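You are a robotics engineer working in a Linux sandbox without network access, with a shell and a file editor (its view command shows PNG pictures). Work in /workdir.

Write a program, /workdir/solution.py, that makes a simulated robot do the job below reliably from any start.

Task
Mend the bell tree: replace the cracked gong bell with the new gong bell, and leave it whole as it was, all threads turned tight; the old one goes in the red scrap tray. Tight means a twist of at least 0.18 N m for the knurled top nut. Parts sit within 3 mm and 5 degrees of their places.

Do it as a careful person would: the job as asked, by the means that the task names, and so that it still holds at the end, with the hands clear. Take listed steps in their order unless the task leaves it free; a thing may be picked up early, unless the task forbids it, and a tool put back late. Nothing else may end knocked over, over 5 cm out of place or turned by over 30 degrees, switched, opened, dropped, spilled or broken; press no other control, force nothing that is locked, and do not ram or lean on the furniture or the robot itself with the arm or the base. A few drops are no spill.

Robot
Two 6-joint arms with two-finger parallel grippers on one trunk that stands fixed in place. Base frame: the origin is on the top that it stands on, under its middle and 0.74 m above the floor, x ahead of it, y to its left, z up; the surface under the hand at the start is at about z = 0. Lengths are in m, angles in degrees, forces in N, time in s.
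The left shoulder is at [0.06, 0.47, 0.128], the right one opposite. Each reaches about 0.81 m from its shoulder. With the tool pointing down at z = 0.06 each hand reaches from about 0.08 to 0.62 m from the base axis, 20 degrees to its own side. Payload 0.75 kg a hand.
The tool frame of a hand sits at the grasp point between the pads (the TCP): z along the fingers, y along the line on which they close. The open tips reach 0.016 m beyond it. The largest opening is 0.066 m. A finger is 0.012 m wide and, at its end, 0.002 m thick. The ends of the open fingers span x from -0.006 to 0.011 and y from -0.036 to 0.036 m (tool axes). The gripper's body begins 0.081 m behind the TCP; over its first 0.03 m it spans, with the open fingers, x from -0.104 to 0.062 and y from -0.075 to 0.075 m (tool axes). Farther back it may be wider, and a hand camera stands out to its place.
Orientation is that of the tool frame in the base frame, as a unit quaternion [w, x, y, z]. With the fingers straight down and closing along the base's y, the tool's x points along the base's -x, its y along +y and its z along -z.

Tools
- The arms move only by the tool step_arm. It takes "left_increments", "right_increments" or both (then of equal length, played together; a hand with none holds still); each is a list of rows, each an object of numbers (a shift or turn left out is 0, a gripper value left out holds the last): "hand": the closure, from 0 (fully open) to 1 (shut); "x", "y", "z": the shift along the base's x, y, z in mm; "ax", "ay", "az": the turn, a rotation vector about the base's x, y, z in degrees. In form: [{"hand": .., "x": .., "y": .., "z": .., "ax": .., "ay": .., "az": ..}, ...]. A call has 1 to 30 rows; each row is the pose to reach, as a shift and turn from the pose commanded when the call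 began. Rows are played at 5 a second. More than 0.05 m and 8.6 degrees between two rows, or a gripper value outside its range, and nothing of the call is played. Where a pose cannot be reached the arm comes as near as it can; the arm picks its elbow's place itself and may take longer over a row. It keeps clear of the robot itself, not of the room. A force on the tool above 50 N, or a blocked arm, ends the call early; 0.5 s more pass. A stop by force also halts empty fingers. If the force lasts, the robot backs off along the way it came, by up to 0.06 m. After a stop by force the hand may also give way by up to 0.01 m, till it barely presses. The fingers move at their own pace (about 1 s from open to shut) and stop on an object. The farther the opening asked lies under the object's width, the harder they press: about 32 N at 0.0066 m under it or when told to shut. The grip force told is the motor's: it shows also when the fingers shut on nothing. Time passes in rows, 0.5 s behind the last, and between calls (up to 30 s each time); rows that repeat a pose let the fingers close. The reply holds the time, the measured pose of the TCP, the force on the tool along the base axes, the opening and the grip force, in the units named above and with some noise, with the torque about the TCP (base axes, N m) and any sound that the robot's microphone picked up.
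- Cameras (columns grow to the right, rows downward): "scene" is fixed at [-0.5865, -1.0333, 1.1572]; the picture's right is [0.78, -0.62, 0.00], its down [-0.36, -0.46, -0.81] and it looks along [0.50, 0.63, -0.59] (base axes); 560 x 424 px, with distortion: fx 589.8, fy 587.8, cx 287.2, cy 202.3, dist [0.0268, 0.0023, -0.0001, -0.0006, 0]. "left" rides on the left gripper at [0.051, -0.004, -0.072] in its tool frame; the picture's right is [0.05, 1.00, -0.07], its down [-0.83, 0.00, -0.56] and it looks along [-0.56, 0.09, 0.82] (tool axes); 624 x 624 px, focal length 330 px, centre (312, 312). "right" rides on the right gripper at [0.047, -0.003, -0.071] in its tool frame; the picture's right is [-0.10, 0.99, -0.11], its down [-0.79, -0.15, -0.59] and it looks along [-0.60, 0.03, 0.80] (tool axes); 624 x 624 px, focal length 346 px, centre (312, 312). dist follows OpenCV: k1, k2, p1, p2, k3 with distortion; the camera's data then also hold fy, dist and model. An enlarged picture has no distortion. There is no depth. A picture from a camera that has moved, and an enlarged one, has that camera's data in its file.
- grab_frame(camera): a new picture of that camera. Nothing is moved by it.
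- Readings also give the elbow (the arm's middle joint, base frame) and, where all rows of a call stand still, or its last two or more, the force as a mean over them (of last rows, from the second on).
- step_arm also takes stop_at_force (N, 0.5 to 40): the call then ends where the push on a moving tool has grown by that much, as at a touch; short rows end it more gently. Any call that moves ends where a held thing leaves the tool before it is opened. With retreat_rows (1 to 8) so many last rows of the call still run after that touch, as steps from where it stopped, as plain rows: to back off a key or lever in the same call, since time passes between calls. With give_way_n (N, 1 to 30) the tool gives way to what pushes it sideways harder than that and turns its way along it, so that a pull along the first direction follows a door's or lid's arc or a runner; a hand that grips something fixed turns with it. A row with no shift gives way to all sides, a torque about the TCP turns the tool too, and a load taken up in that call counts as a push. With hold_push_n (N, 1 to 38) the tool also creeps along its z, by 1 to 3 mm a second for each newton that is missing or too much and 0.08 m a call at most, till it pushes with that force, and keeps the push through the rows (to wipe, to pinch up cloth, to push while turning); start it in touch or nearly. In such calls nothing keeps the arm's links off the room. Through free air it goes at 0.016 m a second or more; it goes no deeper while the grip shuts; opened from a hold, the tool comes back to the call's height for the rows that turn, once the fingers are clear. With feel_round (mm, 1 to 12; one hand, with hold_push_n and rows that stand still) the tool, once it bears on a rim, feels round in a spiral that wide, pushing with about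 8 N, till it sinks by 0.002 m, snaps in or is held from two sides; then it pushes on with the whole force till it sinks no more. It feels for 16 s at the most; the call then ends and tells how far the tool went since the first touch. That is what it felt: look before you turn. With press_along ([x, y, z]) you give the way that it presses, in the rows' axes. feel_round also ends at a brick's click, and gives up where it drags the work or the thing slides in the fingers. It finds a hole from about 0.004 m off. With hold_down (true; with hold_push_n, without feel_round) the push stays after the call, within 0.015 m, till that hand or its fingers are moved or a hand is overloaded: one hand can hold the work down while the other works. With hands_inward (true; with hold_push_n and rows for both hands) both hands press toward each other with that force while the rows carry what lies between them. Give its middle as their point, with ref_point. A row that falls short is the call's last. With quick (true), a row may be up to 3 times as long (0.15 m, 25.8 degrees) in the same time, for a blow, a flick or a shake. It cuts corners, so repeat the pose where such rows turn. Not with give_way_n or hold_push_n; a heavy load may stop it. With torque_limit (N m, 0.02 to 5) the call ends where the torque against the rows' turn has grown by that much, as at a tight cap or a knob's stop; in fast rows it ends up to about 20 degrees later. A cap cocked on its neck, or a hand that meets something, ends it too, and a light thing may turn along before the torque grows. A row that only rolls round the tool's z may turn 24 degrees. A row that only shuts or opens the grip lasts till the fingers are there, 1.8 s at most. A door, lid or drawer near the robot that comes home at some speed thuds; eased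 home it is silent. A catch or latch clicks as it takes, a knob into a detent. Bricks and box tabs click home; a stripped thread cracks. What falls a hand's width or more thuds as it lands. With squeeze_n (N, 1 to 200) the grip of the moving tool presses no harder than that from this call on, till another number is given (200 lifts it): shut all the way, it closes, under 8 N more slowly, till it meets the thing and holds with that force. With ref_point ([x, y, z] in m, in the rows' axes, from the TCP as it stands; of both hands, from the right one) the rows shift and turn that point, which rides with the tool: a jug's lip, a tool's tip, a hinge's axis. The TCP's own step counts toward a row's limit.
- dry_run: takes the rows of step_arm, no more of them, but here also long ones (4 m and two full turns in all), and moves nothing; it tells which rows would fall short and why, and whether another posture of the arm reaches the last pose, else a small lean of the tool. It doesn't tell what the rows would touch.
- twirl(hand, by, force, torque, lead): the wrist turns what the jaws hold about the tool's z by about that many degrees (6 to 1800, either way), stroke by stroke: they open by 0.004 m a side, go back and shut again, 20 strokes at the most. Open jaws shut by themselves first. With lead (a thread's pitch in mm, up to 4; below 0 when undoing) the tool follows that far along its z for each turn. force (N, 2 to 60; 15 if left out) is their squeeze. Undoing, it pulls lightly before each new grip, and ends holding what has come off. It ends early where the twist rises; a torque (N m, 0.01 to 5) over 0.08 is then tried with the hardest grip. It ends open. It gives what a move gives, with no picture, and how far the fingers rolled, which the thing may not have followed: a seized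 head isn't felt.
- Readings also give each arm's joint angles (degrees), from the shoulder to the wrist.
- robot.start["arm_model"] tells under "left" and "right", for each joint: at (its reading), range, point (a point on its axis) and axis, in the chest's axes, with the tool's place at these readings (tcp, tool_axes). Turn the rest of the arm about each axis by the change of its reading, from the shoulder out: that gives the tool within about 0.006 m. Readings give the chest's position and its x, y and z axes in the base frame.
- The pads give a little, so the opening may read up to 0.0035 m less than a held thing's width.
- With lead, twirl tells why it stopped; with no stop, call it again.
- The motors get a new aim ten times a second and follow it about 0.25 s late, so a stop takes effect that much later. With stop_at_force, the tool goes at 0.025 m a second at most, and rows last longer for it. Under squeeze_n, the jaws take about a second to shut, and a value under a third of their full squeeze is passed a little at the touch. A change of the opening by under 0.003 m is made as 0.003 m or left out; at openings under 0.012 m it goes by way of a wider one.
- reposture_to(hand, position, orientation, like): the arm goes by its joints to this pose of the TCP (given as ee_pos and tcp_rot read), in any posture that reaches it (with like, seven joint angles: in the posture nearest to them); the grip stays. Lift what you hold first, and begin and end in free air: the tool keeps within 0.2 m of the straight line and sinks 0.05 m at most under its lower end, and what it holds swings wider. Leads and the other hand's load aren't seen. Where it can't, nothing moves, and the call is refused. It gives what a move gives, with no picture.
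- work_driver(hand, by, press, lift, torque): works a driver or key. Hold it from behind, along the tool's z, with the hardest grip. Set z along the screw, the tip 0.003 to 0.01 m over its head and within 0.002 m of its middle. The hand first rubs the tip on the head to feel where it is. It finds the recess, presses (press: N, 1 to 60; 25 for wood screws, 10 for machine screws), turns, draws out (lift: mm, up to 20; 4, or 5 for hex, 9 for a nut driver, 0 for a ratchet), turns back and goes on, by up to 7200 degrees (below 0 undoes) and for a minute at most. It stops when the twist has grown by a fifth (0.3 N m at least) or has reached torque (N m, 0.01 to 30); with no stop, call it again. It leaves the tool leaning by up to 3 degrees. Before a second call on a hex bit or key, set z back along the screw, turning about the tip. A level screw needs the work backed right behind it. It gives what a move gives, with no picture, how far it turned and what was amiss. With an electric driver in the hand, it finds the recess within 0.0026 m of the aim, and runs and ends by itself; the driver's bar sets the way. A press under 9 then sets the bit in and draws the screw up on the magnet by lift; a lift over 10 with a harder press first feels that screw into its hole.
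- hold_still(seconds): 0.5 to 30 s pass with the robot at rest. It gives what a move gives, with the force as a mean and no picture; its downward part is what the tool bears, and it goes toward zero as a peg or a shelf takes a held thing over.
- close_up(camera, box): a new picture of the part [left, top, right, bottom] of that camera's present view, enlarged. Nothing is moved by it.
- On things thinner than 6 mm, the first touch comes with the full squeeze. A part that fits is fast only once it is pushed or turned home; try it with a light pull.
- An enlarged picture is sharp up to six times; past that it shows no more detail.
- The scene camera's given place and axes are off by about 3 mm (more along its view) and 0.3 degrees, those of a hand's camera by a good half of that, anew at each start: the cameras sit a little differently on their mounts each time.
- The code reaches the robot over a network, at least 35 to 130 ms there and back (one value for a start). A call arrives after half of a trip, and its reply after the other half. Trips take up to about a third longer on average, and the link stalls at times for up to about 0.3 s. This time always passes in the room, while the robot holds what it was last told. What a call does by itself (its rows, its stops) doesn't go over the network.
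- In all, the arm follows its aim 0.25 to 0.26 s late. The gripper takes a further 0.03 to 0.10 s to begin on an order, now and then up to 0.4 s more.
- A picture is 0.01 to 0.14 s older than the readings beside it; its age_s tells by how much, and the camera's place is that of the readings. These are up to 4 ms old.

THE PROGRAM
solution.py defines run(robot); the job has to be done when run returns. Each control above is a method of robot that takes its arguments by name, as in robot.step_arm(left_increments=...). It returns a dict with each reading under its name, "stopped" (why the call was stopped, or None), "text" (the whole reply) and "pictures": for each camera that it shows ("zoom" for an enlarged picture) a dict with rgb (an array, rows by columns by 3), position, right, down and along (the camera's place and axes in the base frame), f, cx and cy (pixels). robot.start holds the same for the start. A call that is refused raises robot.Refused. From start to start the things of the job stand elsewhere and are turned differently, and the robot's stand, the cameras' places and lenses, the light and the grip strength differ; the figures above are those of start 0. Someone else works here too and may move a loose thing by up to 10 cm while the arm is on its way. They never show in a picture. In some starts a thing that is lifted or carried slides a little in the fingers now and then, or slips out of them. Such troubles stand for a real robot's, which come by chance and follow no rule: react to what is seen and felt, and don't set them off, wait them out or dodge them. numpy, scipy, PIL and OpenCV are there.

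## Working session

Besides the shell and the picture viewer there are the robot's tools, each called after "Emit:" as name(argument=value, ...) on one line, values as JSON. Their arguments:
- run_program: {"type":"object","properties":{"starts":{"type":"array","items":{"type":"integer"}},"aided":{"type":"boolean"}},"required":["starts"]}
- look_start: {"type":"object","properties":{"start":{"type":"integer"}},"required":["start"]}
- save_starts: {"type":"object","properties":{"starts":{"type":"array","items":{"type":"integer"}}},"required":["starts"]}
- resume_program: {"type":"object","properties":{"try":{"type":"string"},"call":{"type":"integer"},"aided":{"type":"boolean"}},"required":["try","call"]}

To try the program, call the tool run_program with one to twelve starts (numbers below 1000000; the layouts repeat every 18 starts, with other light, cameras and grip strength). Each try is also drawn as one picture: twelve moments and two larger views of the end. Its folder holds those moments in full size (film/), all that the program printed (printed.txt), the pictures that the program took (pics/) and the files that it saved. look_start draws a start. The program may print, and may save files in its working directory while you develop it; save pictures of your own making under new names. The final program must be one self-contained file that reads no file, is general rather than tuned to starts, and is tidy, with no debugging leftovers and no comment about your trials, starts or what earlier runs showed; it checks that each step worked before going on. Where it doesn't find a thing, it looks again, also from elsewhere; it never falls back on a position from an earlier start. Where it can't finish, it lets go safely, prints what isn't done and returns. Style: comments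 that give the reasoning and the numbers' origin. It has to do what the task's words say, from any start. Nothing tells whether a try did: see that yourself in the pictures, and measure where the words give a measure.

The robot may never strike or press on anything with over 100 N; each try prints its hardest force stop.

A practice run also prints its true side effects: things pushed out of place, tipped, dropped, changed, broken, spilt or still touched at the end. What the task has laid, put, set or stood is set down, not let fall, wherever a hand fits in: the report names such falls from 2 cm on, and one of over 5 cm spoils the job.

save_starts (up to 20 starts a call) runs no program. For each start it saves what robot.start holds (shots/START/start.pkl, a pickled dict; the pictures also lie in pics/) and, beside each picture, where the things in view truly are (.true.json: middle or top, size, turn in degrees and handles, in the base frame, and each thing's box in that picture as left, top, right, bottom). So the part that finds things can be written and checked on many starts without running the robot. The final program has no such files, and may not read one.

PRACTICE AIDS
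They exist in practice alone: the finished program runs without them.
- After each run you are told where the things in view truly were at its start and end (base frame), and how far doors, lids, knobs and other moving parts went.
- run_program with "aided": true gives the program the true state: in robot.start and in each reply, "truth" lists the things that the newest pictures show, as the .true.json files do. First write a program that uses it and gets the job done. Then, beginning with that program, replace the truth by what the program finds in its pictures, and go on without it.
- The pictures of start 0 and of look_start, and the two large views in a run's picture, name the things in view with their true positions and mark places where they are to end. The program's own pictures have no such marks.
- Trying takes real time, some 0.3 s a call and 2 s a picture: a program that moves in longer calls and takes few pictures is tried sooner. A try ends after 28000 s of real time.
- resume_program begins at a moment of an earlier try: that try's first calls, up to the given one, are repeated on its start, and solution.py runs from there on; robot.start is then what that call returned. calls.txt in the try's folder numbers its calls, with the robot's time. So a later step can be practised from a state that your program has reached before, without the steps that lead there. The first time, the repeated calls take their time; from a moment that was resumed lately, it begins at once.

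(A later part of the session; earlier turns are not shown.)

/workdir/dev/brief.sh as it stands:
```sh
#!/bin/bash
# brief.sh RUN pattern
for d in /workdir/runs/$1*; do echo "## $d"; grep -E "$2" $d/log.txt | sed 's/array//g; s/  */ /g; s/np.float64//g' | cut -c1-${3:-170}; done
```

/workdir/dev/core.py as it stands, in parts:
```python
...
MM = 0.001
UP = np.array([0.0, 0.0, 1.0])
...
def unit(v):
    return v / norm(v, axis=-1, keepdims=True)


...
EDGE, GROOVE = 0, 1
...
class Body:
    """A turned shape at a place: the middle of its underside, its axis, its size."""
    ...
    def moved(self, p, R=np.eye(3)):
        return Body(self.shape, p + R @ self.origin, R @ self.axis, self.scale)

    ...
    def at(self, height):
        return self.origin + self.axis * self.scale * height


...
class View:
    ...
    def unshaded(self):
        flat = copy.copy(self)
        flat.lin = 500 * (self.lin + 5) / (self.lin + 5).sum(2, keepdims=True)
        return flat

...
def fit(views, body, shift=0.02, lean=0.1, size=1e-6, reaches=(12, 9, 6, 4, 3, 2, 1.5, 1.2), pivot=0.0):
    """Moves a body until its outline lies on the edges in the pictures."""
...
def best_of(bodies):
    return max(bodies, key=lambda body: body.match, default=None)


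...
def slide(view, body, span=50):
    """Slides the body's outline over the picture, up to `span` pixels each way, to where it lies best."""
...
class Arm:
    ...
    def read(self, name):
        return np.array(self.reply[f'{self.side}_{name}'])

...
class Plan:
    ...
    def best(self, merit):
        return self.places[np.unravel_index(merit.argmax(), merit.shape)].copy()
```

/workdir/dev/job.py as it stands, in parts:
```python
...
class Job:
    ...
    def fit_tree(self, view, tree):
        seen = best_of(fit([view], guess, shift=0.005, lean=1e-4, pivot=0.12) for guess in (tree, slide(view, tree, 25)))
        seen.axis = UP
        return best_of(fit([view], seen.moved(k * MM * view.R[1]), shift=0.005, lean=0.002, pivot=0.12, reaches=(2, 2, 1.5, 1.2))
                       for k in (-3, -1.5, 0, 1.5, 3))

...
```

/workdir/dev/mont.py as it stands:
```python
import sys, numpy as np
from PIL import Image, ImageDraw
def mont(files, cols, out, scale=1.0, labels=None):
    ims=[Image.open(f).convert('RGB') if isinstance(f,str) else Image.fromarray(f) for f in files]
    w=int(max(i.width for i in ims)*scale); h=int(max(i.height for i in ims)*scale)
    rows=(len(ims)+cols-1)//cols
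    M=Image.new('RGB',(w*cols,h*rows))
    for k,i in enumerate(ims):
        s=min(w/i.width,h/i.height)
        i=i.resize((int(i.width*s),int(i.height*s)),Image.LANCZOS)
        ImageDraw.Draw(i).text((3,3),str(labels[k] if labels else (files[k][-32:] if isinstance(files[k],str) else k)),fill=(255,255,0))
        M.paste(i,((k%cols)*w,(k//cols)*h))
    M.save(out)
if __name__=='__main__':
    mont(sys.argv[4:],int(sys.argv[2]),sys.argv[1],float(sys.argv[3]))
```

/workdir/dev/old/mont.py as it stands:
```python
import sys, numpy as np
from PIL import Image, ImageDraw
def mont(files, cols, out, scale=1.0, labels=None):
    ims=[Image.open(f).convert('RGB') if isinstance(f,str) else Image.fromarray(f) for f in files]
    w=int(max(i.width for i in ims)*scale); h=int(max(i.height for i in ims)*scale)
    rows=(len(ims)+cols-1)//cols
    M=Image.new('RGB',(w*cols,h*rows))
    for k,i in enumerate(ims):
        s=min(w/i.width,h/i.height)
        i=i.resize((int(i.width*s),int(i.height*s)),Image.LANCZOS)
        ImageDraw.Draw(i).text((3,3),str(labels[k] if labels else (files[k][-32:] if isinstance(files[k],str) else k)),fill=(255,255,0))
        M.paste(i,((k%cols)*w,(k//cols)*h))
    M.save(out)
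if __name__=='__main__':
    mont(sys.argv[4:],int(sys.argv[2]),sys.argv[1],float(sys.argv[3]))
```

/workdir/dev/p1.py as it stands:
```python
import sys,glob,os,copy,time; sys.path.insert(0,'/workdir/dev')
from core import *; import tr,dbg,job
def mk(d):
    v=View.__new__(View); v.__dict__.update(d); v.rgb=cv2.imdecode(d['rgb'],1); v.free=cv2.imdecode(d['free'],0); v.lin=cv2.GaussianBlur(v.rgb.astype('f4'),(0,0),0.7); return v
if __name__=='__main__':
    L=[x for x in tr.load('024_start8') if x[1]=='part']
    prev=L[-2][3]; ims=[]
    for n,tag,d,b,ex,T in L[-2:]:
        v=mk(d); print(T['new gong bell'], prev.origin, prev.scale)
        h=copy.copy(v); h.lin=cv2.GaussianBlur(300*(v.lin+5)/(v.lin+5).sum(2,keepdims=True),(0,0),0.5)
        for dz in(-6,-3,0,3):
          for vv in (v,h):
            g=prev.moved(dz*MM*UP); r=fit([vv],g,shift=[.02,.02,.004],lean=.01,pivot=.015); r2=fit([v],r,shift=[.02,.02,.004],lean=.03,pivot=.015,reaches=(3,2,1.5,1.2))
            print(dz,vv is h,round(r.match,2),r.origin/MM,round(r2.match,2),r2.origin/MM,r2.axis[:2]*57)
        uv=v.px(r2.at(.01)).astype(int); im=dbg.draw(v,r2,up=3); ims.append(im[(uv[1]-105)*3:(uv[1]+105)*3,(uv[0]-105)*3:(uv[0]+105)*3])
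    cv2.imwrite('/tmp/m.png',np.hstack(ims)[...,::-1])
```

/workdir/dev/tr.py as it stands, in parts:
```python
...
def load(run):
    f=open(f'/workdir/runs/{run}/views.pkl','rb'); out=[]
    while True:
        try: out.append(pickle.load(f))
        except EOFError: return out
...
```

Emit:
run_program(starts=[2,3,6,8,22,23], aided=true)

```text
start 2: the program ran to its end; ended at 411 s after 203 calls; force stops 0; side effects: tree nut was turned back after it was tightened; picture: runs/025_start2/film.png
truly, at the start (base frame, m): bell tree foot middle [0.274, 0.007, 0.086], turned -89.0 degrees; largest gong bell middle [0.274, 0.007, 0.045], turned -89.0 degrees; large gong bell middle [0.274, 0.007, 0.073], turned -89.0 degrees; new gong bell middle [0.291, -0.208, 0.013], turned -89.0 degrees; small gong bell middle [0.274, 0.007, 0.128], turned -89.0 degrees; smallest gong bell middle [0.274, 0.007, 0.155], turned -89.0 degrees; knurled top nut middle [0.274, 0.007, 0.192], turned -89.0 degrees; cracked gong bell middle [0.274, 0.007, 0.1], turned -89.0 degrees; red scrap tray top [0.258, 0.199, -0.004], turned -107.0 degrees; red scrap tray middle [0.258, 0.199, -0.002], turned -107.0 degrees; spares tray middle [0.275, -0.215, -0.002], turned -103.0 degrees; leaflet middle [0.571, -0.09, 0.123], turned -74.0 degrees
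truly, at the end (base frame, m): bell tree foot middle [0.277, 0.012, 0.086], turned -83.0 degrees; largest gong bell middle [0.277, 0.012, 0.045], turned -83.0 degrees; large gong bell middle [0.277, 0.012, 0.073], turned -83.0 degrees; new gong bell middle [0.291, -0.208, 0.013], turned -89.0 degrees; small gong bell middle [0.277, 0.012, 0.128], turned -83.0 degrees; smallest gong bell middle [0.277, 0.012, 0.155], turned -83.0 degrees; knurled top nut middle [0.277, 0.012, 0.195], turned 126.0 degrees; cracked gong bell middle [0.277, 0.012, 0.1], turned -83.0 degrees; red scrap tray top [0.258, 0.199, -0.004], turned -107.0 degrees; spares tray middle [0.275, -0.215, -0.002], turned -103.0 degrees; leaflet middle [0.571, -0.09, 0.123], turned -74.0 degrees; red scrap tray middle [0.258, 0.199, -0.002], turned -107.0 degrees
the top nut does not sit on the tree
the top nut is not where it was
the top nut is not where it was
the top nut is not where it was
the top nut is not where it was
ine 514, in bring
    raise Trouble(f'the {part.name} could not be brought to its place')
core.Trouble: the top nut could not be brought to its place

start 3: the program ran to its end; ended at 956 s after 482 calls; force stops 0; side effects: none; picture: runs/025_start3/film.png
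truly, at the start (base frame, m): bell tree foot middle [0.322, 0.093, 0.092], turned -108.0 degrees; largest gong bell middle [0.322, 0.093, 0.05], turned -108.0 degrees; large gong bell middle [0.322, 0.093, 0.078], turned -108.0 degrees; new gong bell middle [0.271, -0.116, 0.017], turned -108.0 degrees; small gong bell middle [0.322, 0.093, 0.134], turned -108.0 degrees; smallest gong bell middle [0.322, 0.093, 0.162], turned -108.0 degrees; knurled top nut middle [0.322, 0.093, 0.199], turned -108.0 degrees; cracked gong bell middle [0.322, 0.093, 0.106], turned -108.0 degrees; red scrap tray top [0.288, 0.315, 0.0], turned -94.0 degrees; red scrap tray middle [0.288, 0.315, 0.002], turned -94.0 degrees; yellow t-shirt middle [0.512, -0.469, 0.029], its own corners (two of the hem, then the upper outer ends) [[0.506, -0.39, -0.001], [0.515, -0.462, -0.001], [0.415, -0.521, -0.002], [0.588, -0.413, -0.002]], the middle of its top edge [0.491, -0.553, 0.002], 20% lying open; clothes basket middle [0.503, -0.467, 0.031], turned -179.0 degrees
truly, at the end (base frame, m): bell tree foot middle [0.313, 0.101, 0.092], turned -105.0 degrees; largest gong bell middle [0.312, 0.102, 0.05], turned -106.0 degrees; large gong bell middle [0.313, 0.101, 0.078], turned -106.0 degrees; new gong bell middle [0.313, 0.101, 0.106], turned -106.0 degrees; small gong bell middle [0.313, 0.101, 0.134], turned -97.0 degrees; smallest gong bell middle [0.312, 0.101, 0.162], turned -105.0 degrees; knurled top nut middle [0.313, 0.101, 0.199], turned -156.0 degrees; cracked gong bell middle [0.291, 0.312, 0.017], turned -80.0 degrees; red scrap tray top [0.288, 0.315, 0.0], turned -94.0 degrees; red scrap tray middle [0.288, 0.315, 0.002], turned -94.0 degrees; yellow t-shirt middle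 [0.512, -0.469, 0.029], its own corners (two of the hem, then the upper outer ends) [[0.506, -0.39, -0.001], [0.515, -0.462, -0.001], [0.415, -0.521, -0.002], [0.588, -0.413, -0.002]], the middle of its top edge [0.491, -0.553, 0.002], 20% lying open; clothes basket middle [0.503, -0.467, 0.031], turned -179.0 degrees; spares tray middle [0.29, -0.138, 0.002], turned -95.0 degrees

start 6: the program ran to its end; ended at 1022 s after 494 calls; force stops 0; side effects: none; picture: runs/025_start6/film.png
truly, at the start (base frame, m): bell tree foot middle [0.256, -0.055, 0.092], turned -81.0 degrees; largest gong bell middle [0.256, -0.055, 0.052], turned -81.0 degrees; large gong bell middle [0.256, -0.055, 0.079], turned -81.0 degrees; new gong bell middle [0.306, -0.264, 0.02], turned -81.0 degrees; small gong bell middle [0.256, -0.055, 0.133], turned -81.0 degrees; smallest gong bell middle [0.256, -0.055, 0.16], turned -81.0 degrees; knurled top nut middle [0.256, -0.055, 0.196], turned -81.0 degrees; cracked gong bell middle [0.256, -0.055, 0.106], turned -81.0 degrees; red scrap tray top [0.257, 0.164, 0.003], turned -94.0 degrees; red scrap tray middle [0.257, 0.164, 0.005], turned -94.0 degrees; spares tray middle [0.287, -0.298, 0.005], turned -79.0 degrees; leaflet middle [0.547, -0.165, 0.13], turned -96.0 degrees
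truly, at the end (base frame, m): bell tree foot middle [0.253, -0.066, 0.092], turned -84.0 degrees; largest gong bell middle [0.253, -0.066, 0.052], turned -84.0 degrees; large gong bell middle [0.253, -0.066, 0.079], turned -85.0 degrees; new gong bell middle [0.253, -0.066, 0.106], turned -65.0 degrees; small gong bell middle [0.253, -0.066, 0.133], turned -91.0 degrees; smallest gong bell middle [0.253, -0.066, 0.16], turned -91.0 degrees; knurled top nut middle [0.253, -0.066, 0.196], turned 32.0 degrees; cracked gong bell middle [0.258, 0.159, 0.02], turned -58.0 degrees; red scrap tray top [0.257, 0.164, 0.003], turned -94.0 degrees; spares tray middle [0.287, -0.298, 0.005], turned -79.0 degrees; yellow t-shirt middle [0.463, -0.583, 0.033], its own corners (two of the hem, then the upper outer ends) [[0.459, -0.504, 0.003], [0.466, -0.576, 0.003], [0.363, -0.631, 0.003], [0.54, -0.53, 0.003]], the middle of its top edge [0.438, -0.667, 0.006], 21% lying open; clothes basket middle [0.453, -0.58, 0.035], turned 179.0 degrees; red scrap tray middle [0.257, 0.164, 0.005], turned -94.0 degrees

start 8: the simulator could not run this start; take another

start 22: the program ran to its end; ended at 982 s after 496 calls; force stops 2, the hardest at 60 N; side effects: none; picture: runs/025_start22/film.png
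truly, at the start (base frame, m): bell tree foot middle [0.257, -0.076, 0.093], turned -89.0 degrees; largest gong bell middle [0.257, -0.076, 0.053], turned -89.0 degrees; large gong bell middle [0.257, -0.076, 0.08], turned -89.0 degrees; new gong bell middle [0.277, -0.291, 0.022], turned -89.0 degrees; small gong bell middle [0.257, -0.076, 0.133], turned -89.0 degrees; smallest gong bell middle [0.257, -0.076, 0.16], turned -89.0 degrees; knurled top nut middle [0.257, -0.076, 0.195], turned -89.0 degrees; cracked gong bell middle [0.257, -0.076, 0.107], turned -89.0 degrees; red scrap tray top [0.277, 0.144, 0.006], turned -95.0 degrees; red scrap tray middle [0.277, 0.144, 0.008], turned -95.0 degrees; spares tray middle [0.262, -0.333, 0.008], turned -89.0 degrees; leaflet middle [0.563, -0.12, 0.132], turned -93.0 degrees
truly, at the end (base frame, m): bell tree foot middle [0.257, -0.081, 0.093], turned -90.0 degrees; largest gong bell middle [0.256, -0.081, 0.053], turned -91.0 degrees; large gong bell middle [0.256, -0.081, 0.08], turned -91.0 degrees; new gong bell middle [0.256, -0.081, 0.107], turned -69.0 degrees; small gong bell middle [0.256, -0.081, 0.133], turned -93.0 degrees; smallest gong bell middle [0.256, -0.081, 0.16], turned -90.0 degrees; knurled top nut middle [0.257, -0.081, 0.195], turned 168.0 degrees; cracked gong bell middle [0.269, 0.139, 0.022], turned -71.0 degrees; red scrap tray top [0.277, 0.144, 0.006], turned -95.0 degrees; spares tray middle [0.262, -0.333, 0.008], turned -89.0 degrees; yellow t-shirt middle [0.429, -0.607, 0.035], its own corners (two of the hem, then the upper outer ends) [[0.43, -0.528, 0.005], [0.433, -0.601, 0.005], [0.328, -0.65, 0.005], [0.51, -0.558, 0.005]], the middle of its top edge [0.401, -0.69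, 0.009], 21% lying open; clothes basket middle [0.42, -0.604, 0.037], turned 176.0 degrees; red scrap tray middle [0.277, 0.144, 0.008], turned -95.0 degrees

start 23: the program ran to its end; ended at 1015 s after 501 calls; force stops 2, the hardest at 55 N; side effects: none; picture: runs/025_start23/film.png
truly, at the start (base frame, m): bell tree foot middle [0.266, -0.062, 0.083], turned -88.0 degrees; largest gong bell middle [0.266, -0.062, 0.045], turned -88.0 degrees; large gong bell middle [0.266, -0.062, 0.071], turned -88.0 degrees; new gong bell middle [0.289, -0.277, 0.015], turned -88.0 degrees; small gong bell middle [0.266, -0.062, 0.122], turned -88.0 degrees; smallest gong bell middle [0.266, -0.062, 0.148], turned -88.0 degrees; knurled top nut middle [0.266, -0.062, 0.183], turned -88.0 degrees; cracked gong bell middle [0.266, -0.062, 0.096], turned -88.0 degrees; red scrap tray top [0.284, 0.151, -0.001], turned -121.0 degrees; red scrap tray middle [0.284, 0.151, 0.001], turned -121.0 degrees; spares tray middle [0.284, -0.263, 0.001], turned -88.0 degrees; leaflet middle [0.54, -0.042, 0.125], turned -102.0 degrees
truly, at the end (base frame, m): bell tree foot middle [0.259, -0.083, 0.083], turned -86.0 degrees; largest gong bell middle [0.258, -0.083, 0.045], turned -86.0 degrees; large gong bell middle [0.258, -0.083, 0.071], turned -87.0 degrees; new gong bell middle [0.258, -0.083, 0.096], turned -77.0 degrees; small gong bell middle [0.259, -0.083, 0.122], turned -88.0 degrees; smallest gong bell middle [0.259, -0.083, 0.148], turned -76.0 degrees; knurled top nut middle [0.259, -0.083, 0.183], turned -33.0 degrees; cracked gong bell middle [0.294, 0.156, 0.015], turned -57.0 degrees; red scrap tray top [0.284, 0.151, -0.001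], turned -121.0 degrees; spares tray middle [0.284, -0.263, 0.001], turned -88.0 degrees; yellow t-shirt middle [0.49, -0.551, 0.029], its own corners (two of the hem, then the upper outer ends) [[0.482, -0.472, -0.002], [0.493, -0.544, -0.002], [0.394, -0.604, -0.002], [0.565, -0.493, -0.002]], the middle of its top edge [0.471, -0.636, 0.002], 21% lying open; clothes basket middle [0.481, -0.548, 0.035], turned -178.0 degrees; red scrap tray middle [0.284, 0.151, 0.001], turned -121.0 degrees
the top nut does not sit on the tree
the smallest bell is not where it was
```

```bash
cd /workdir; ls runs/025_start8 | head -3; tail -3 runs/025_start8/log.txt | cut -c1-200; dev/brief.sh 025_start2/ '^(top|MISS|part|break|pull)' 130 | head -24; for s in 22 23; do grep -B4 -A2 -E '^#.*passed its limit' runs/025_start$s/log.txt | grep -v '^  *>' | cut -c1-165; done
```

```text
## /workdir/runs/025_start2/calls.txt
## /workdir/runs/025_start2/film
## /workdir/runs/025_start2/film.png
## /workdir/runs/025_start2/log.txt
## /workdir/runs/025_start2/pics
## /workdir/runs/025_start2/printed.txt
## /workdir/runs/025_start2/s0.pkl
## /workdir/runs/025_start2/s1.pkl
## /workdir/runs/025_start2/s2.pkl
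## /workdir/runs/025_start2/solution.py
## /workdir/runs/025_start2/v0004_1_spot.jpg
## /workdir/runs/025_start2/v0027_2_spot.jpg
## /workdir/runs/025_start2/v0049_3_part.jpg
## /workdir/runs/025_start2/v0052_4_tree.jpg
## /workdir/runs/025_start2/v0052_5_top.jpg
## /workdir/runs/025_start2/v0054_6_tree.jpg
## /workdir/runs/025_start2/v0054_7_top.jpg
## /workdir/runs/025_start2/v0071_8_tree.jpg
## /workdir/runs/025_start2/v0071_9_top.jpg
## /workdir/runs/025_start2/v0089_10_tree.jpg
## /workdir/runs/025_start2/v0089_11_top.jpg
## /workdir/runs/025_start2/v0111_12_tree.jpg
## /workdir/runs/025_start2/v0111_13_top.jpg
## /workdir/runs/025_start2/v0116_14_spot.jpg
#339 step_ r (5, [-1.1, 2.0, -65.7, -0.1, -0.3])  t 668.2 p [  -2.5 -266.    33.3] F [-0.5, 0.1, 3.2] T [-0.14, -0.06, 0.01] w 44.6 0.1 r -0.1 
#340 step_ r (6, [2.0, -0.3, -16.4, 0.3, -0.3])  t 669.9 p [  -1.1 -266.9   18.5] F [1.12, -3.49, 15.47] T [-0.37, 0.22, 0.11] w 44.6 0.0 r -0.3 
#341 step_ r (3, [-1.0, 0.3, -1.8, -0.0, 0.3])  t 671.1 p [  -1.1 -266.8   18.4] F [4.19, -7.99, 35.63] T [-0.68, 0.57, 0.26] w 44.3 0.1 r -1.1 
#342 step_ r (3, [-0.5, 0.3, -1.7, 0.1, -0.3])  t 672.2 p [  -1.2 -266.8   18.4] F [6.16, -10.88, 45.13] T [-0.85, 0.89, 0.3] w 44.3 0.0 r -0.7 
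#343 step_ r (3, [-0.9, 0.1, -1.6, -0.1, 0.2])  t 673.1 p [  -1.  -266.8   18.5] F [-0.6, 1.4, 5.2] T [-0.11, 0.17, -0.05] w 44.6 0.0 r -0.7 stopped in row 2 (right 
#344 step_ r (3, [-2.6, 3.7, 0.0, 0.4, 0.4])  t 674.3 p [  -1.  -266.7   18.5] F [4.84, -9.64, 11.78] T [-0.07, 0.27, 0.22] w 44.3 0.1 r -0.8 
#345 step_ r (3, [-0.3, -0.8, -2.5, -0.3, -0.0])  t 675.5 p [  -1.2 -266.8   18.5] F [6.97, -11.35, 21.9] T [-0.5, 0.36, 0.35] w 44.0 0.0 r -0.9 
#346 step_ r (3, [0.5, -0.7, -2.3, -0.2, -0.2])  t 676.6 p [  -1.2 -266.7   18.4] F [9.32, -17.86, 40.59] T [-0.61, 0.83, 0.35] w 44.0 0.0 r -0.9 
#347 step_ r (3, [-0.4, 0.2, -1.7, -0.0, -0.0])  t 677.5 p [  -1.1 -266.8   18.6] F [0.6, 1.2, 5.1] T [-0.16, 0.17, -0.04] w 44.6 0.0 r -0.6 stopped in row 2 (right 
#348 step_ r (3, [-0.6, 2.0, -1.1, 0.1, 0.4])  t 678.7 p [  -0.8 -266.8   18.4] F [1.94, -6.44, 9.4] T [-0.23, -0.12, 0.16] w 44.6 0.0 r -1.1 
part top nut (0.53, array([   2.73, -275.64,  -11.51]))
#355 step_ r (6, [-3.0, 1.6, -67.4, -0.2, 0.1])  t 707.7 p [   4.3 -278.1   24.2] F [0.2, 0.6, 3.7] T [-0.19, 0.01, -0.01] w 44.8 0.1 r 2.4 
#356 step_ r (6, [-0.4, -0.7, -16.7, 0.0, 0.2])  t 709.5 p [   4.3 -279.2    9.4] F [2.66, -6.89, 27.1] T [-0.46, 0.45, 0.17] w 44.4 0.0 r 1.1 
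#357 step_ r (3, [-0.5, 2.9, -1.2, 0.3, -0.1])  t 710.7 p [   4.1 -279.2    9.4] F [6.66, -13.51, 44.53] T [-0.54, 1.07, 0.22] w 44.0 0.1 r 1.3 
#358 step_ r (3, [-0.7, 4.5, -0.4, 0.4, 0.3])  t 711.7 p [   4.3 -279.2    9.5] F [0.8, -1.2, 4.1] T [0.08, 0.14, 0.07] w 44.4 0.0 r 1.1 stopped in row 2 (right hand
#359 step_ r (3, [-1.0, 2.9, -1.5, 0.5, 0.0])  t 712.9 p [   4.1 -279.2    9.4] F [3.87, -8.89, 18.25] T [-0.26, 0.48, 0.1] w 44.4 0.1 r 1.0 
#360 step_ r (3, [-0.4, 5.2, -0.1, 0.5, 0.1])  t 714.0 p [   4.  -279.2    9.4] F [6.45, -20.13, 31.36] T [-0.32, 0.68, 0.34] w 44.4 0.1 r 1.0 
#361 step_ r (3, [0.4, -0.0, -2.6, -0.2, -0.1])  t 715.1 p [   4.2 -279.1    9.5] F [8.54, -22.81, 43.01] T [-0.06, 0.03, 0.04] w 44.4 0.1 r 1.1 stopped in row 3 (ri
#362 step_ r (3, [-1.3, 7.7, 4.4, 2.0, 0.7])  t 716.3 p [   3.4 -276.    10.5] F [-0.46, 0.41, -3.11] T [-0.3, -0.01, -0.07] w 44.8 0.1 r 2.3 ls: cannot access 'runs/025_start8': No such file or directory
tail: cannot open 'runs/025_start8/log.txt' for reading: No such file or directory
grep: /workdir/runs/025_start2/calls.txt/log.txt: Not a directory
grep: /workdir/runs/025_start2/film/log.txt: No such file or directory
grep: /workdir/runs/025_start2/film.png/log.txt: Not a directory
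grep: /workdir/runs/025_start2/log.txt/log.txt: Not a directory
grep: /workdir/runs/025_start2/pics/log.txt: No such file or directory
grep: /workdir/runs/025_start2/printed.txt/log.txt: Not a directory
grep: /workdir/runs/025_start2/s0.pkl/log.txt: Not a directory
grep: /workdir/runs/025_start2/s1.pkl/log.txt: Not a directory
grep: /workdir/runs/025_start2/s2.pkl/log.txt: Not a directory
grep: /workdir/runs/025_start2/solution.py/log.txt: Not a directory
grep: /workdir/runs/025_start2/v0004_1_spot.jpg/log.txt: Not a directory
grep: /workdir/runs/025_start2/v0027_2_spot.jpg/log.txt: Not a directory
grep: /workdir/runs/025_start2/v0049_3_part.jpg/log.txt: Not a directory
grep: /workdir/runs/025_start2/v0052_4_tree.jpg/log.txt: Not a directory
grep: /workdir/runs/025_start2/v0052_5_top.jpg/log.txt: Not a directory
grep: /workdir/runs/025_start2/v0054_6_tree.jpg/log.txt: Not a directory
grep: /workdir/runs/025_start2/v0054_7_top.jpg/log.txt: Not a directory
grep: /workdir/runs/025_start2/v0071_8_tree.jpg/log.txt: Not a directory
grep: /workdir/runs/025_start2/v0071_9_top.jpg/log.txt: Not a directory
grep: /workdir/runs/025_start2/v0089_10_tree.jpg/log.txt: Not a directory
grep: /workdir/runs/025_start2/v0089_11_top.jpg/log.txt: Not a directory
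grep: /workdir/runs/025_start2/v0111_12_tree.jpg/log.txt: Not a directory
grep: /workdir/runs/025_start2/v0111_13_top.jpg/log.txt: Not a directory
grep: /workdir/runs/025_start2/v0116_14_spot.jpg/log.txt: Not a directory
```

```bash
cd /workdir; cat > dev/brief.sh <<'E'
#!/bin/bash
# brief.sh 'RUNGLOB' pattern width
for d in /workdir/runs/$1; do echo "## $(basename $d)"; grep -E "$2" $d/log.txt | sed 's/array//g; s/  */ /g; s/np.float64//g' | cut -c1-${3:-170}; done
E
dev/brief.sh 025_start2 '^(top|MISS|part|break|pull)' 130 | head -20; dev/brief.sh 025_start23 '^(top|MISS|part|break|pull|sunk|twist|spot|ground|===)' 130; cd runs/025_start2; python3 ../../dev/mont.py /tmp/m.png 3 0.7 v0089_11_top.jpg v0111_13_top.jpg v0118*top.jpg
```

```text
## 025_start2
part new bell (0.69, ([ 287.13, -204.81, -8.25]))
top top nut 0.49 0.7 height 179.18 179.0 [ 0.17 -0.44 0. ] [-0.02 -0.02]
top top nut 0.47 0.64 height 179.1 179.18 [ 0.17 -0.38 -0. ] [-0.02 -0.1 ]
break -0.06
break -0.04
break -0.02
break -0.03
top top nut 0.46 0.58 height 180.27 179.1 [-0. 0.26 0. ] [ 0.06 -0.13]
top top nut 0.31 0.57 height 178.45 180.27 [-0.52 -2.07 0. ] [ 0. -0.17]
break -0.06
break -0.1
break -0.07
break -0.11
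top top nut 0.46 0.62 height 182.19 178.45 [0.1 0.11 0. ] [-0.01 0.04]
MISSED the top nut does not sit on the tree
top top nut 0.43 0.54 height 182.59 178.45 [ 0.05 -0.27 0. ] [ 0. -0.01]
part top nut None
part top nut (0.43, ([329.12, 194.83, -8.73]))
part top nut None
## 025_start23
=== step 0 after call 0
=== step 1 after call 49
part new bell (0.67, ([ 296.82, -276.26, -6.52]))
=== step 2 after call 51
top top nut 0.57 0.64 height 179.21 179.0 [ 0.2 0.36 -0. ] [ 0.03 -0.05]
top top nut 0.53 0.63 height 179.0 179.21 [0.11 0.26 0. ] [ 0.1 -0.02]
break -0.03
break -0.0
break -0.04
break -0.04
top top nut 0.51 0.72 height 179.96 179.0 [-0.14 -0.24 0. ] [ 0.26 -0.04]
top top nut 0.52 0.69 height 181.08 179.96 [-0.18 -0.32 0. ] [ 0.24 -0. ]
top top nut 0.38 0.71 height 184.42 181.08 [ 1.06 -0.34 -0. ] [ 0.15 -0.03]
MISSED the top nut does not sit on the tree
top top nut 0.49 0.67 height 182.24 181.08 [ 0.14 0.16 -0. ] [ 0.04 -0.02]
top top nut 0.56 0.63 height 182.24 181.08 [ 0.2 0.39 -0. ] [ 0.03 -0.04]
top top nut 0.53 0.63 height 182.11 182.24 [0.11 0.24 0. ] [ 0.08 -0.02]
top top nut 0.39 0.7 height 182.84 182.11 [ 0.91 -0.07 0. ] [ 0.15 -0.04]
top top nut 0.51 0.71 height 184.17 182.84 [-0.17 -0.44 0. ] [ 0.25 -0.01]
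top top nut 0.5 0.74 height 185.16 184.17 [-0.14 -0.42 0. ] [0.24 0.03]
pull 0.005274774833530227
top top nut 0.5 0.76 height 186.45 185.16 [-0.18 -0.53 0. ] [ 0.2 -0.01]
top top nut 0.5 0.71 height 186.21 185.16 [-0.15 -0.45 0. ] [0.24 0.03]
pull 9.735932789270818
top top nut 0.49 0.76 height 196.58 186.21 [ 1.72 0.77 -0.01] [-0.57 -0.77]
spot [ 2. -276. -8.37]
part top nut (0.56, ([ 2.67, -275.86, -10.5 ]))
=== step 3 after call 187
spot [ 2. -213. -8.37]
part smallest bell (0.69, ([ 2.75, -211.72, -7.37]))
=== step 4 after call 213
spot [ 68. -156. -8.37]
part small bell (0.61, ([ 68.6 , -154.97, -9.25]))
=== step 5 after call 234
spot [296. 159. -2.37]
part middle bell (0.59, ([298.64, 156.93, -1.64]))
=== step 6 after call 257
part new bell (0.7, ([ 295.14, -277.11, -2.89]))
part new bell (0.67, ([ 294.95, -277.08, -3.3 ]))
sunk new bell right 0 False [-0.27 0.28 7.93]
top new bell 0.57 0.65 height 90.95 91.56 [-0.3 -0.05 0. ] [-0.11 -0.13]
=== step 7 after call 285
part small bell (0.66, ([ 68.95, -155.63, -7.26]))
part small bell (0.62, ([ 68.72, -154.41, -10.14]))
sunk small bell right 0 False [-0.48 0.47 7.5 ]
top small bell 0.52 0.67 height 119.48 118.59 [ 0.41 0.17 -0. ] [-0.01 0.09]
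=== step 8 after call 309
part smallest bell (0.66, ([ 2.96, -211.04, -7.54]))
part smallest bell (0.69, ([ 45.52, -241.97, -7.58]))
MISSED the smallest bell is not where it was
top smallest bell 0.44 0.2 height 145.9 145.62 [ 0.03 0.09 -0. ] [-0. 0.03]
part smallest bell (0.71, ([ 45.67, -240.95, -8.03]))
part smallest bell (0.64, ([ 45.92, -241.6 , -8.4 ]))
part smallest bell (0.69, ([ 45.66, -242.58, -7.12]))
sunk smallest bell right 1 False [ 0.84 0.59 11.34]
top smallest bell 0.46 0.64 height 143.1 145.62 [-0.2 0.48 -0. ] [ 0.14 -0.3 ]
=== step 9 after call 350
part top nut (0.53, ([ 3.15, -275.38, -10.13]))
part top nut (0.53, ([ 2.73, -275.64, -11.51]))
sunk top nut right 0 False [-0.1 0.33 2.44]
top top nut 0.48 0.7 height 186.04 186.4 [ 0.63 0.6 -0. ] [0.04 0.12]
twist 0.04
twists []
top top nut 0.44 0.57 height 186.47 186.04 [ 0.65 2.03 -0. ] [0.13 0.19]
twist 0.01
twists []
top top nut 0.53 0.62 height 184.34 186.47 [ 0.53 0.2 -0. ] [0.19 0.11]
twist 0.05
twists []
top top nut 0.54 0.61 height 183.43 184.34 [ 0.49 0.22 -0. ] [0.27 0.12]
twist 0.04
twists []
top top nut 0.44 0.57 height 181.96 183.43 [ 0.52 1.82 -0. ] [0.16 0.22]
twist 0.01
twists []
top top nut 0.54 0.6 height 181.18 181.96 [ 0.56 0.09 -0. ] [0.21 0.11]
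twist 0.03
twists []
top top nut 0.54 0.61 height 180.22 181.18 [ 0.55 0.2 -0. ] [0.19 0.06]
twists [0.08 0.04 0.05 0.05 0.01 0.01 0. 0.02 0.03 0.03]
top top nut 0.5 0.59 height 180.2 180.22 [ 0.78 0.46 -0. ] [0.24 0.05]
twists [0.16 0.24 0.3 ]
top top nut 0.54 0.69 height 179.07 180.2 [ 0.18 0.44 -0. ] [ 0.19 -0.02]
=== step 10 after call 500
```

View /tmp/m.png

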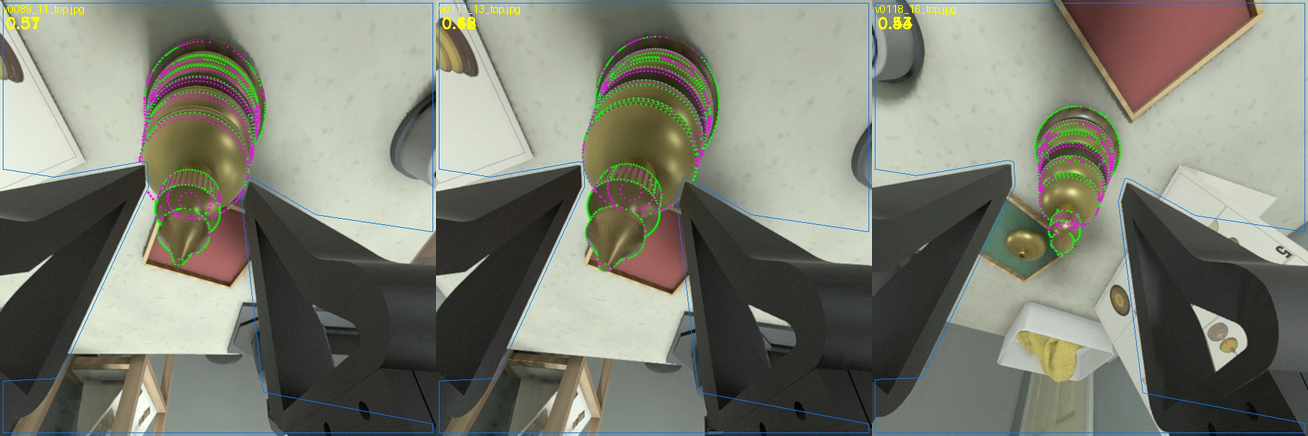

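```bash
cd /workdir; cat > dev/p3.py <<'E'
from p1 import *
np.set_printoptions(precision=2,suppress=True,linewidth=220)
def plain(s):
    s=copy.copy(s); s.circles=[c for c in s.circles if c[2]==EDGE]; return s
def fine(v,g,shape): 
    g=Body(shape,g.origin,UP,g.scale); return fit([v],g,shift=0.005,lean=0.002,pivot=0.12,reaches=(2,2,1.5,1.2))
def A(v,t): return job.Job.fit_tree(None,v,t)
def B(v,t):  # level-held coarse fits
    out=[]
    for vv in (v,v.unshaded()):
        for g in (t,slide(v,t,25)):
            g=Body(t.shape,np.r_[g.at(.12)[:2],t.origin[2]],UP,t.scale)
            out.append(fine(v,fit([vv],g,shift=[.005,.005,1e-5],lean=1e-5,pivot=.12,reaches=(12,9,6,4,3)),t.shape))
    return best_of(out)
def C(v,t):
    s=B(v,t); return best_of([s]+[fine(v,s.moved(k*MM*v.R[1]),t.shape) for k in (-2.5,-1.2,1.2,2.5)])
def D(v,t):
    g=slide(v,t,25); g=Body(plain(t.shape),np.r_[g.at(.12)[:2],t.origin[2]],UP,t.scale)
    g=fit([v.unshaded()],g,shift=[.005,.005,1e-5],lean=1e-5,pivot=.12,reaches=(12,9,6,4,3))
    d=unit(v.R[1]*[1,1,0])
    return best_of(fine(v,g.moved(k*MM*d),t.shape) for k in (-3,-2,-1,0,1,2,3))
F=[A,B,C,D]; T=np.zeros(len(F)); M=[]
for run in sorted(glob.glob('/workdir/runs/025*')):
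    for n,tag,d,b,ex,_ in tr.load(os.path.basename(run)):
        if tag!='tree': continue
        v=mk(d); t=Body(b.shape,ex.origin,UP,ex.scale); r=[]
        for i,f in enumerate(F):
            t0=time.time(); r.append(f(v,t)); T[i]+=time.time()-t0
        m=np.array([x.match for x in r]); M.append(m); best=r[m.argmax()]
        if np.ptp(m)>0.025: print(run[-8:],n,m,np.array([x.origin[2]-t.origin[2] for x in r])/MM,(best.origin-t.origin)[:2]/MM)
M=np.array(M); print(len(M),T/len(M),(M.max(1,keepdims=True)-M>0.025).sum(0),np.sort(M.max(1))[:8])
E
python3 dev/p3.py
```

```text
5_start2 89 [0.31 0.46 0.46 0.46] [ 2.5  -0.18 -0.18 -0.18] [3.77 5.61]
_start23 98 [0.38 0.51 0.51 0.51] [-2.65 -0.31 -0.31 -0.31] [-5.04 -0.82]
_start23 122 [0.39 0.51 0.51 0.51] [-0.48 -0.58 -0.58 -0.57] [-5.09 -3.52]
_start23 398 [0.44 0.54 0.54 0.54] [-1.51 -0.44 -0.44 -0.44] [ 1.62 -4.24]
_start23 438 [0.44 0.55 0.55 0.55] [-0.02 -0.33 -0.33 -0.33] [ 2.81 -4.07]
_start23 484 [0.5  0.53 0.53 0.53] [-0.88  0.12  0.12  0.12] [-1.87 -0.49]
5_start3 316 [0.41 0.41 0.41 0.23] [-0.32 -0.2  -0.27 -0.11] [-0.12  0.72]
5_start6 121 [0.33 0.46 0.46 0.46] [-1.15 -0.01 -0.02 -0.01] [-4.59 -0.97]
5_start6 288 [0.5  0.5  0.5  0.33] [0.16 0.27 0.27 1.58] [0.51 0.03]
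5_start6 318 [0.44 0.43 0.44 0.26] [0.23 0.25 0.24 0.3 ] [-0.08  0.32]
5_start6 419 [0.36 0.47 0.47 0.47] [2.   0.4  0.44 0.4 ] [ 2.52 -7.64]
132 [0.44 0.6  0.73 0.38] [8 0 0 3] [0.38 0.39 0.39 0.4  0.4  0.4  0.4  0.41]
```

```bash
cd /workdir; cat > dev/ed.py <<'E'
class F:
    def __init__(s,n): s.n='/workdir/dev/'+n; s.s=open(s.n).read()
    def sub(s,a,b):
        assert s.s.count(a)==1,(s.s.count(a),a)
        s.s=s.s.replace(a,b)
    def between(s,a,b,new):
        assert s.s.count(a)==1,(s.s.count(a),a)
        i=s.s.index(a); j=s.s.index(b,i); s.s=s.s[:i]+new+s.s[j:]
    def save(s): open(s.n,'w').write(s.s)
E
dev/brief.sh '025_*' '^(twists \[.+\]|sunk|pull|break|seat|down)' 100 | awk '/^##/{printf "\n%s\n",$0;next}{printf "%s | ",$0}' | sed 's/\(pull [-0-9]*\.[0-9]\)[0-9]*/\1/g'; dev/brief.sh '025_start22' '^(held|settle)' 100 | awk '{printf "%s | ",$0}' | sed 's/settle (\([0-9]*\), ([^)]*))/s\1/g'
```

```text
## 025_start2
break -0.06 | break -0.04 | break -0.02 | break -0.03 | break -0.06 | break -0.1 | break -0.07 | break -0.11 | 
## 025_start22
break -0.05 | break -0.06 | break -0.01 | break -0.04 | pull 0.2 | pull 0.3 | pull 10.1 | down 1.0 [-0.45 0.64 -0.28] | down 1.0 [-0.74 0.38 0.77] | down 1.0 [0.48 0.74 0.45] | down 1.0 [0.26 0.54 0. ] | down 3.0 [-0.1 -1.7 -0.78] | down 5.0 [ 0.15 -2.4 -0.93] | sunk new bell right -1 False [ 0.9 -0.12 9.97] | seat [-0.44 0.17 -0.38] | sunk small bell right -1 False [ 0.49 -0.12 9. ] | seat [-0.45 0.25 0.17] | sunk smallest bell right 0 False [0.18 0.43 9.68] | seat [-0.08 0.34 0.16] | sunk top nut right 0 False [ 0.23 -0.05 2.58] | twists [0.06 0.03 0.03 0.04 0.06 0.03 0.02 0.03 0.11 0.06 0.06] | twists [0.03 0.08 0.01 0.07 0.05 0.17 0.28 0.35] | 
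## 025_start23
break -0.03 | break -0.0 | break -0.04 | break -0.04 | pull 0.0 | pull 9.7 | down 1.0 [ 0.39 -0.36 -0.43] | down 1.0 [0.42 1.08 0.33] | down 1.0 [ 0.3 -0.36 0.29] | down 3.0 [ 0.33 -0.21 0.23] | down 1.0 [ 2.09 -0.74 0.58] | down 3.0 [ 2.95 -1.89 0.4 ] | sunk new bell right 0 False [-0.27 0.28 7.93] | seat [-0.69 -0.92 0.17] | sunk small bell right 0 False [-0.48 0.47 7.5 ] | seat [0.13 0.08 0.98] | sunk smallest bell right 1 False [ 0.84 0.59 11.34] | seat [-0. -0.38 -0.62] | sunk top nut right 0 False [-0.1 0.33 2.44] | twists [0.08 0.04 0.05 0.05 0.01 0.01 0. 0.02 0.03 0.03] | twists [0.16 0.24 0.3 ] | 
## 025_start3
break -0.05 | break -0.03 | break -0.06 | break -0.02 | pull 10.6 | down 1.0 [ 0.8 -0.7 -0.56] | down 3.0 [ 0.71 -0.7 -0.55] | down 1.0 [-0.53 0.56 -0.41] | down 3.0 [-0.26 -0.95 -0.8 ] | down 1.0 [ 0.48 -0.17 -0.83] | down 3.0 [ 1.01 -1.82 -1.32] | down 1.0 [-0.94 -0.27 0.62] | down 3.0 [ 0.58 -1.11 0.44] | sunk new bell right 35 False [ 0.33 -0.95 21.16] | seat [-1.05 -0.9 -0.71] | sunk small bell left 1 False [0.34 0.26 7.24] | seat [-0.42 0.27 -2.11] | sunk smallest bell left 0 False [-0.32 -0.12 5.53] | seat [ 0.42 0.24 -1.58] | sunk top nut left 0 False [0.06 0.33 1. ] | sunk top nut left 0 True [-2.53 -0.62 3.33] | twists [0.02 0.06 0.02 0.05 0.02 0.04 0.05 0.02 0.06 0.03] | twists [0.02 0.06 0.02 0.1 0.19 0.22 0.28 0.34] | 
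## 025_start6
break -0.11 | break -0.05 | break -0.04 | break -0.06 | pull 0.1 | pull 1.1 | pull 8.3 | down 1.0 [ 0.6 1.13 -1.21] | down 3.0 [ 0.61 1.24 -1.44] | down 1.0 [ 0.46 1.3 -0.28] | down 1.0 [-0.05 -0. -0.31] | down 1.0 [-0.86 -1.16 0.47] | down 3.0 [ 0.13 -2.11 0.45] | sunk new bell right 0 False [-0.67 -0.48 7.11] | seat [-0.21 -0.66 -0.36] | sunk small bell right 0 False [-0.54 -0.38 8.81] | seat [-0.23 -0.8 -0.37] | sunk smallest bell right 0 False [-0.87 0.41 8.27] | seat [-0.02 0. 0.14] | sunk top nut right 0 False [-0.13 -0.39 3.36] | twists [0.02 0.02 0.01 0.09 0.07 0.01 0.04 0.04 0.03 0.04] | twists [ 0.06 0.05 0. 0.02 0.02 -0.01 0.03 0.05 0.15 0.18 0.24 0.34] | ## 025_start22 | s2 | s2 | s2 | s4 | s4 | s1 | held 0.75 [-0.17 0.2 -0.03] [ 0.14 -0.5 -0. ] [ 0.43 0.2 17.8 ] | s3 | held 0.74 [ 0.04 0.16 -0.37] [-0.12 0.09 0. ] [ 0.93 0.16 18.4 ] | s4 | held 0.7 [-0.67 0.17 -0.08] [0.6 0. 0. ] [ 0.62 0.17 18.35] | held 0.69 [ 0. -0.02 0.09] [-0.16 0.03 -0. ] [ 0.62 0.15 18.44] | held 0.77 [-0.27 0.03 0.06] [ 0.41 -0.08 0. ] [ 0.35 0.18 18.5 ] | s2 | held 0.75 [ 0.65 0.11 -0.69] [-0.18 0.2 0. ] [ 4.79 0.11 37.93] | held 0.74 [-0.12 -0.11 0.42] [-0.35 -0.03 0. ] [ 4.67 -0. 38.35] | s0 | held 0.78 [ 0.76 0.07 -0.72] [0.02 0.19 0. ] [ 4.03 0.07 37.1 ] | held 0.7 [0.09 0.01 0.08] [ 0.08 -0.39 -0. ] [ 4.12 0.08 37.18] | s1 | held 0.78 [ 0.93 0.06 -1.73] [-0.88 0.1 0.39] [16.13 0.06 37.37] | held 0.72 [ 0. -0.06 -0.07] [ 0.03 0.12 -0.01] [16.14 0. 37.3 ] | held 0.7 [0.1 0.01 0.21] [-0.44 0.01 0.2 ] [16.23 0.02 37.5 ] | s0 | held 0.69 [ 0.4 0.19 -0.43] [0.44 0.01 0. ] [ 4.48 0.19 37.61] | held 0.8 [ 0.28 -0.08 -0.1 ] [-0.7 0.25 -0. ] [ 4.76 0.11 37.51] | held 0.73 [ 0.05 0.01 -0.12] [ 0.18 -0.01 -0. ] [ 4.81 0.12 37.4 ] | s8 | s0 | held 0.72 [ 1.04 0.23 -0.22] [ 0.02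 -0.14 0. ] [ 3.23 0.23 37.76] | held 0.8 [-0.23 -0.04 -0.12] [0.11 0.26 0. ] [ 3. 0.19 37.64] | held 0.72 [0.14 0.02 0.04] [-0.22 -0.1 -0. ] [ 3.14 0.21 37.68] | s12 | s0 | held 0.74 [ 0.01 0.06 -0.27] [-0.07 0.04 0. ] [ 3.39 0.06 38.32] | held 0.76 [-0.04 0.15 -0.3 ] [ 0.4 -0.06 0. ] [ 3.35 0.22 38.02] | held 0.73 [ 0.26 -0.01 -0.14] [-0.24 0.05 -0. ] [ 3.61 0.2 37.88] | s2 | s9 | held 0.81 [-0.89 0.15 -2.05] [ 0.55 -0.21 -0. ] [ 2.25 0.15 17.85] | held 0.8 [ 0.06 0.03 -0.3 ] [ 0.25 -0.11 0. ] [ 2.32 0.18 17.55] | held 0.77 [ 0.06 -0.03 0.19] [-0.32 0.18 -0. ] [ 2.37 0.15 17.75] | s4 | s7 | s1 | s1 | s5 | s6 | s2 | s2 | s5 | 
```

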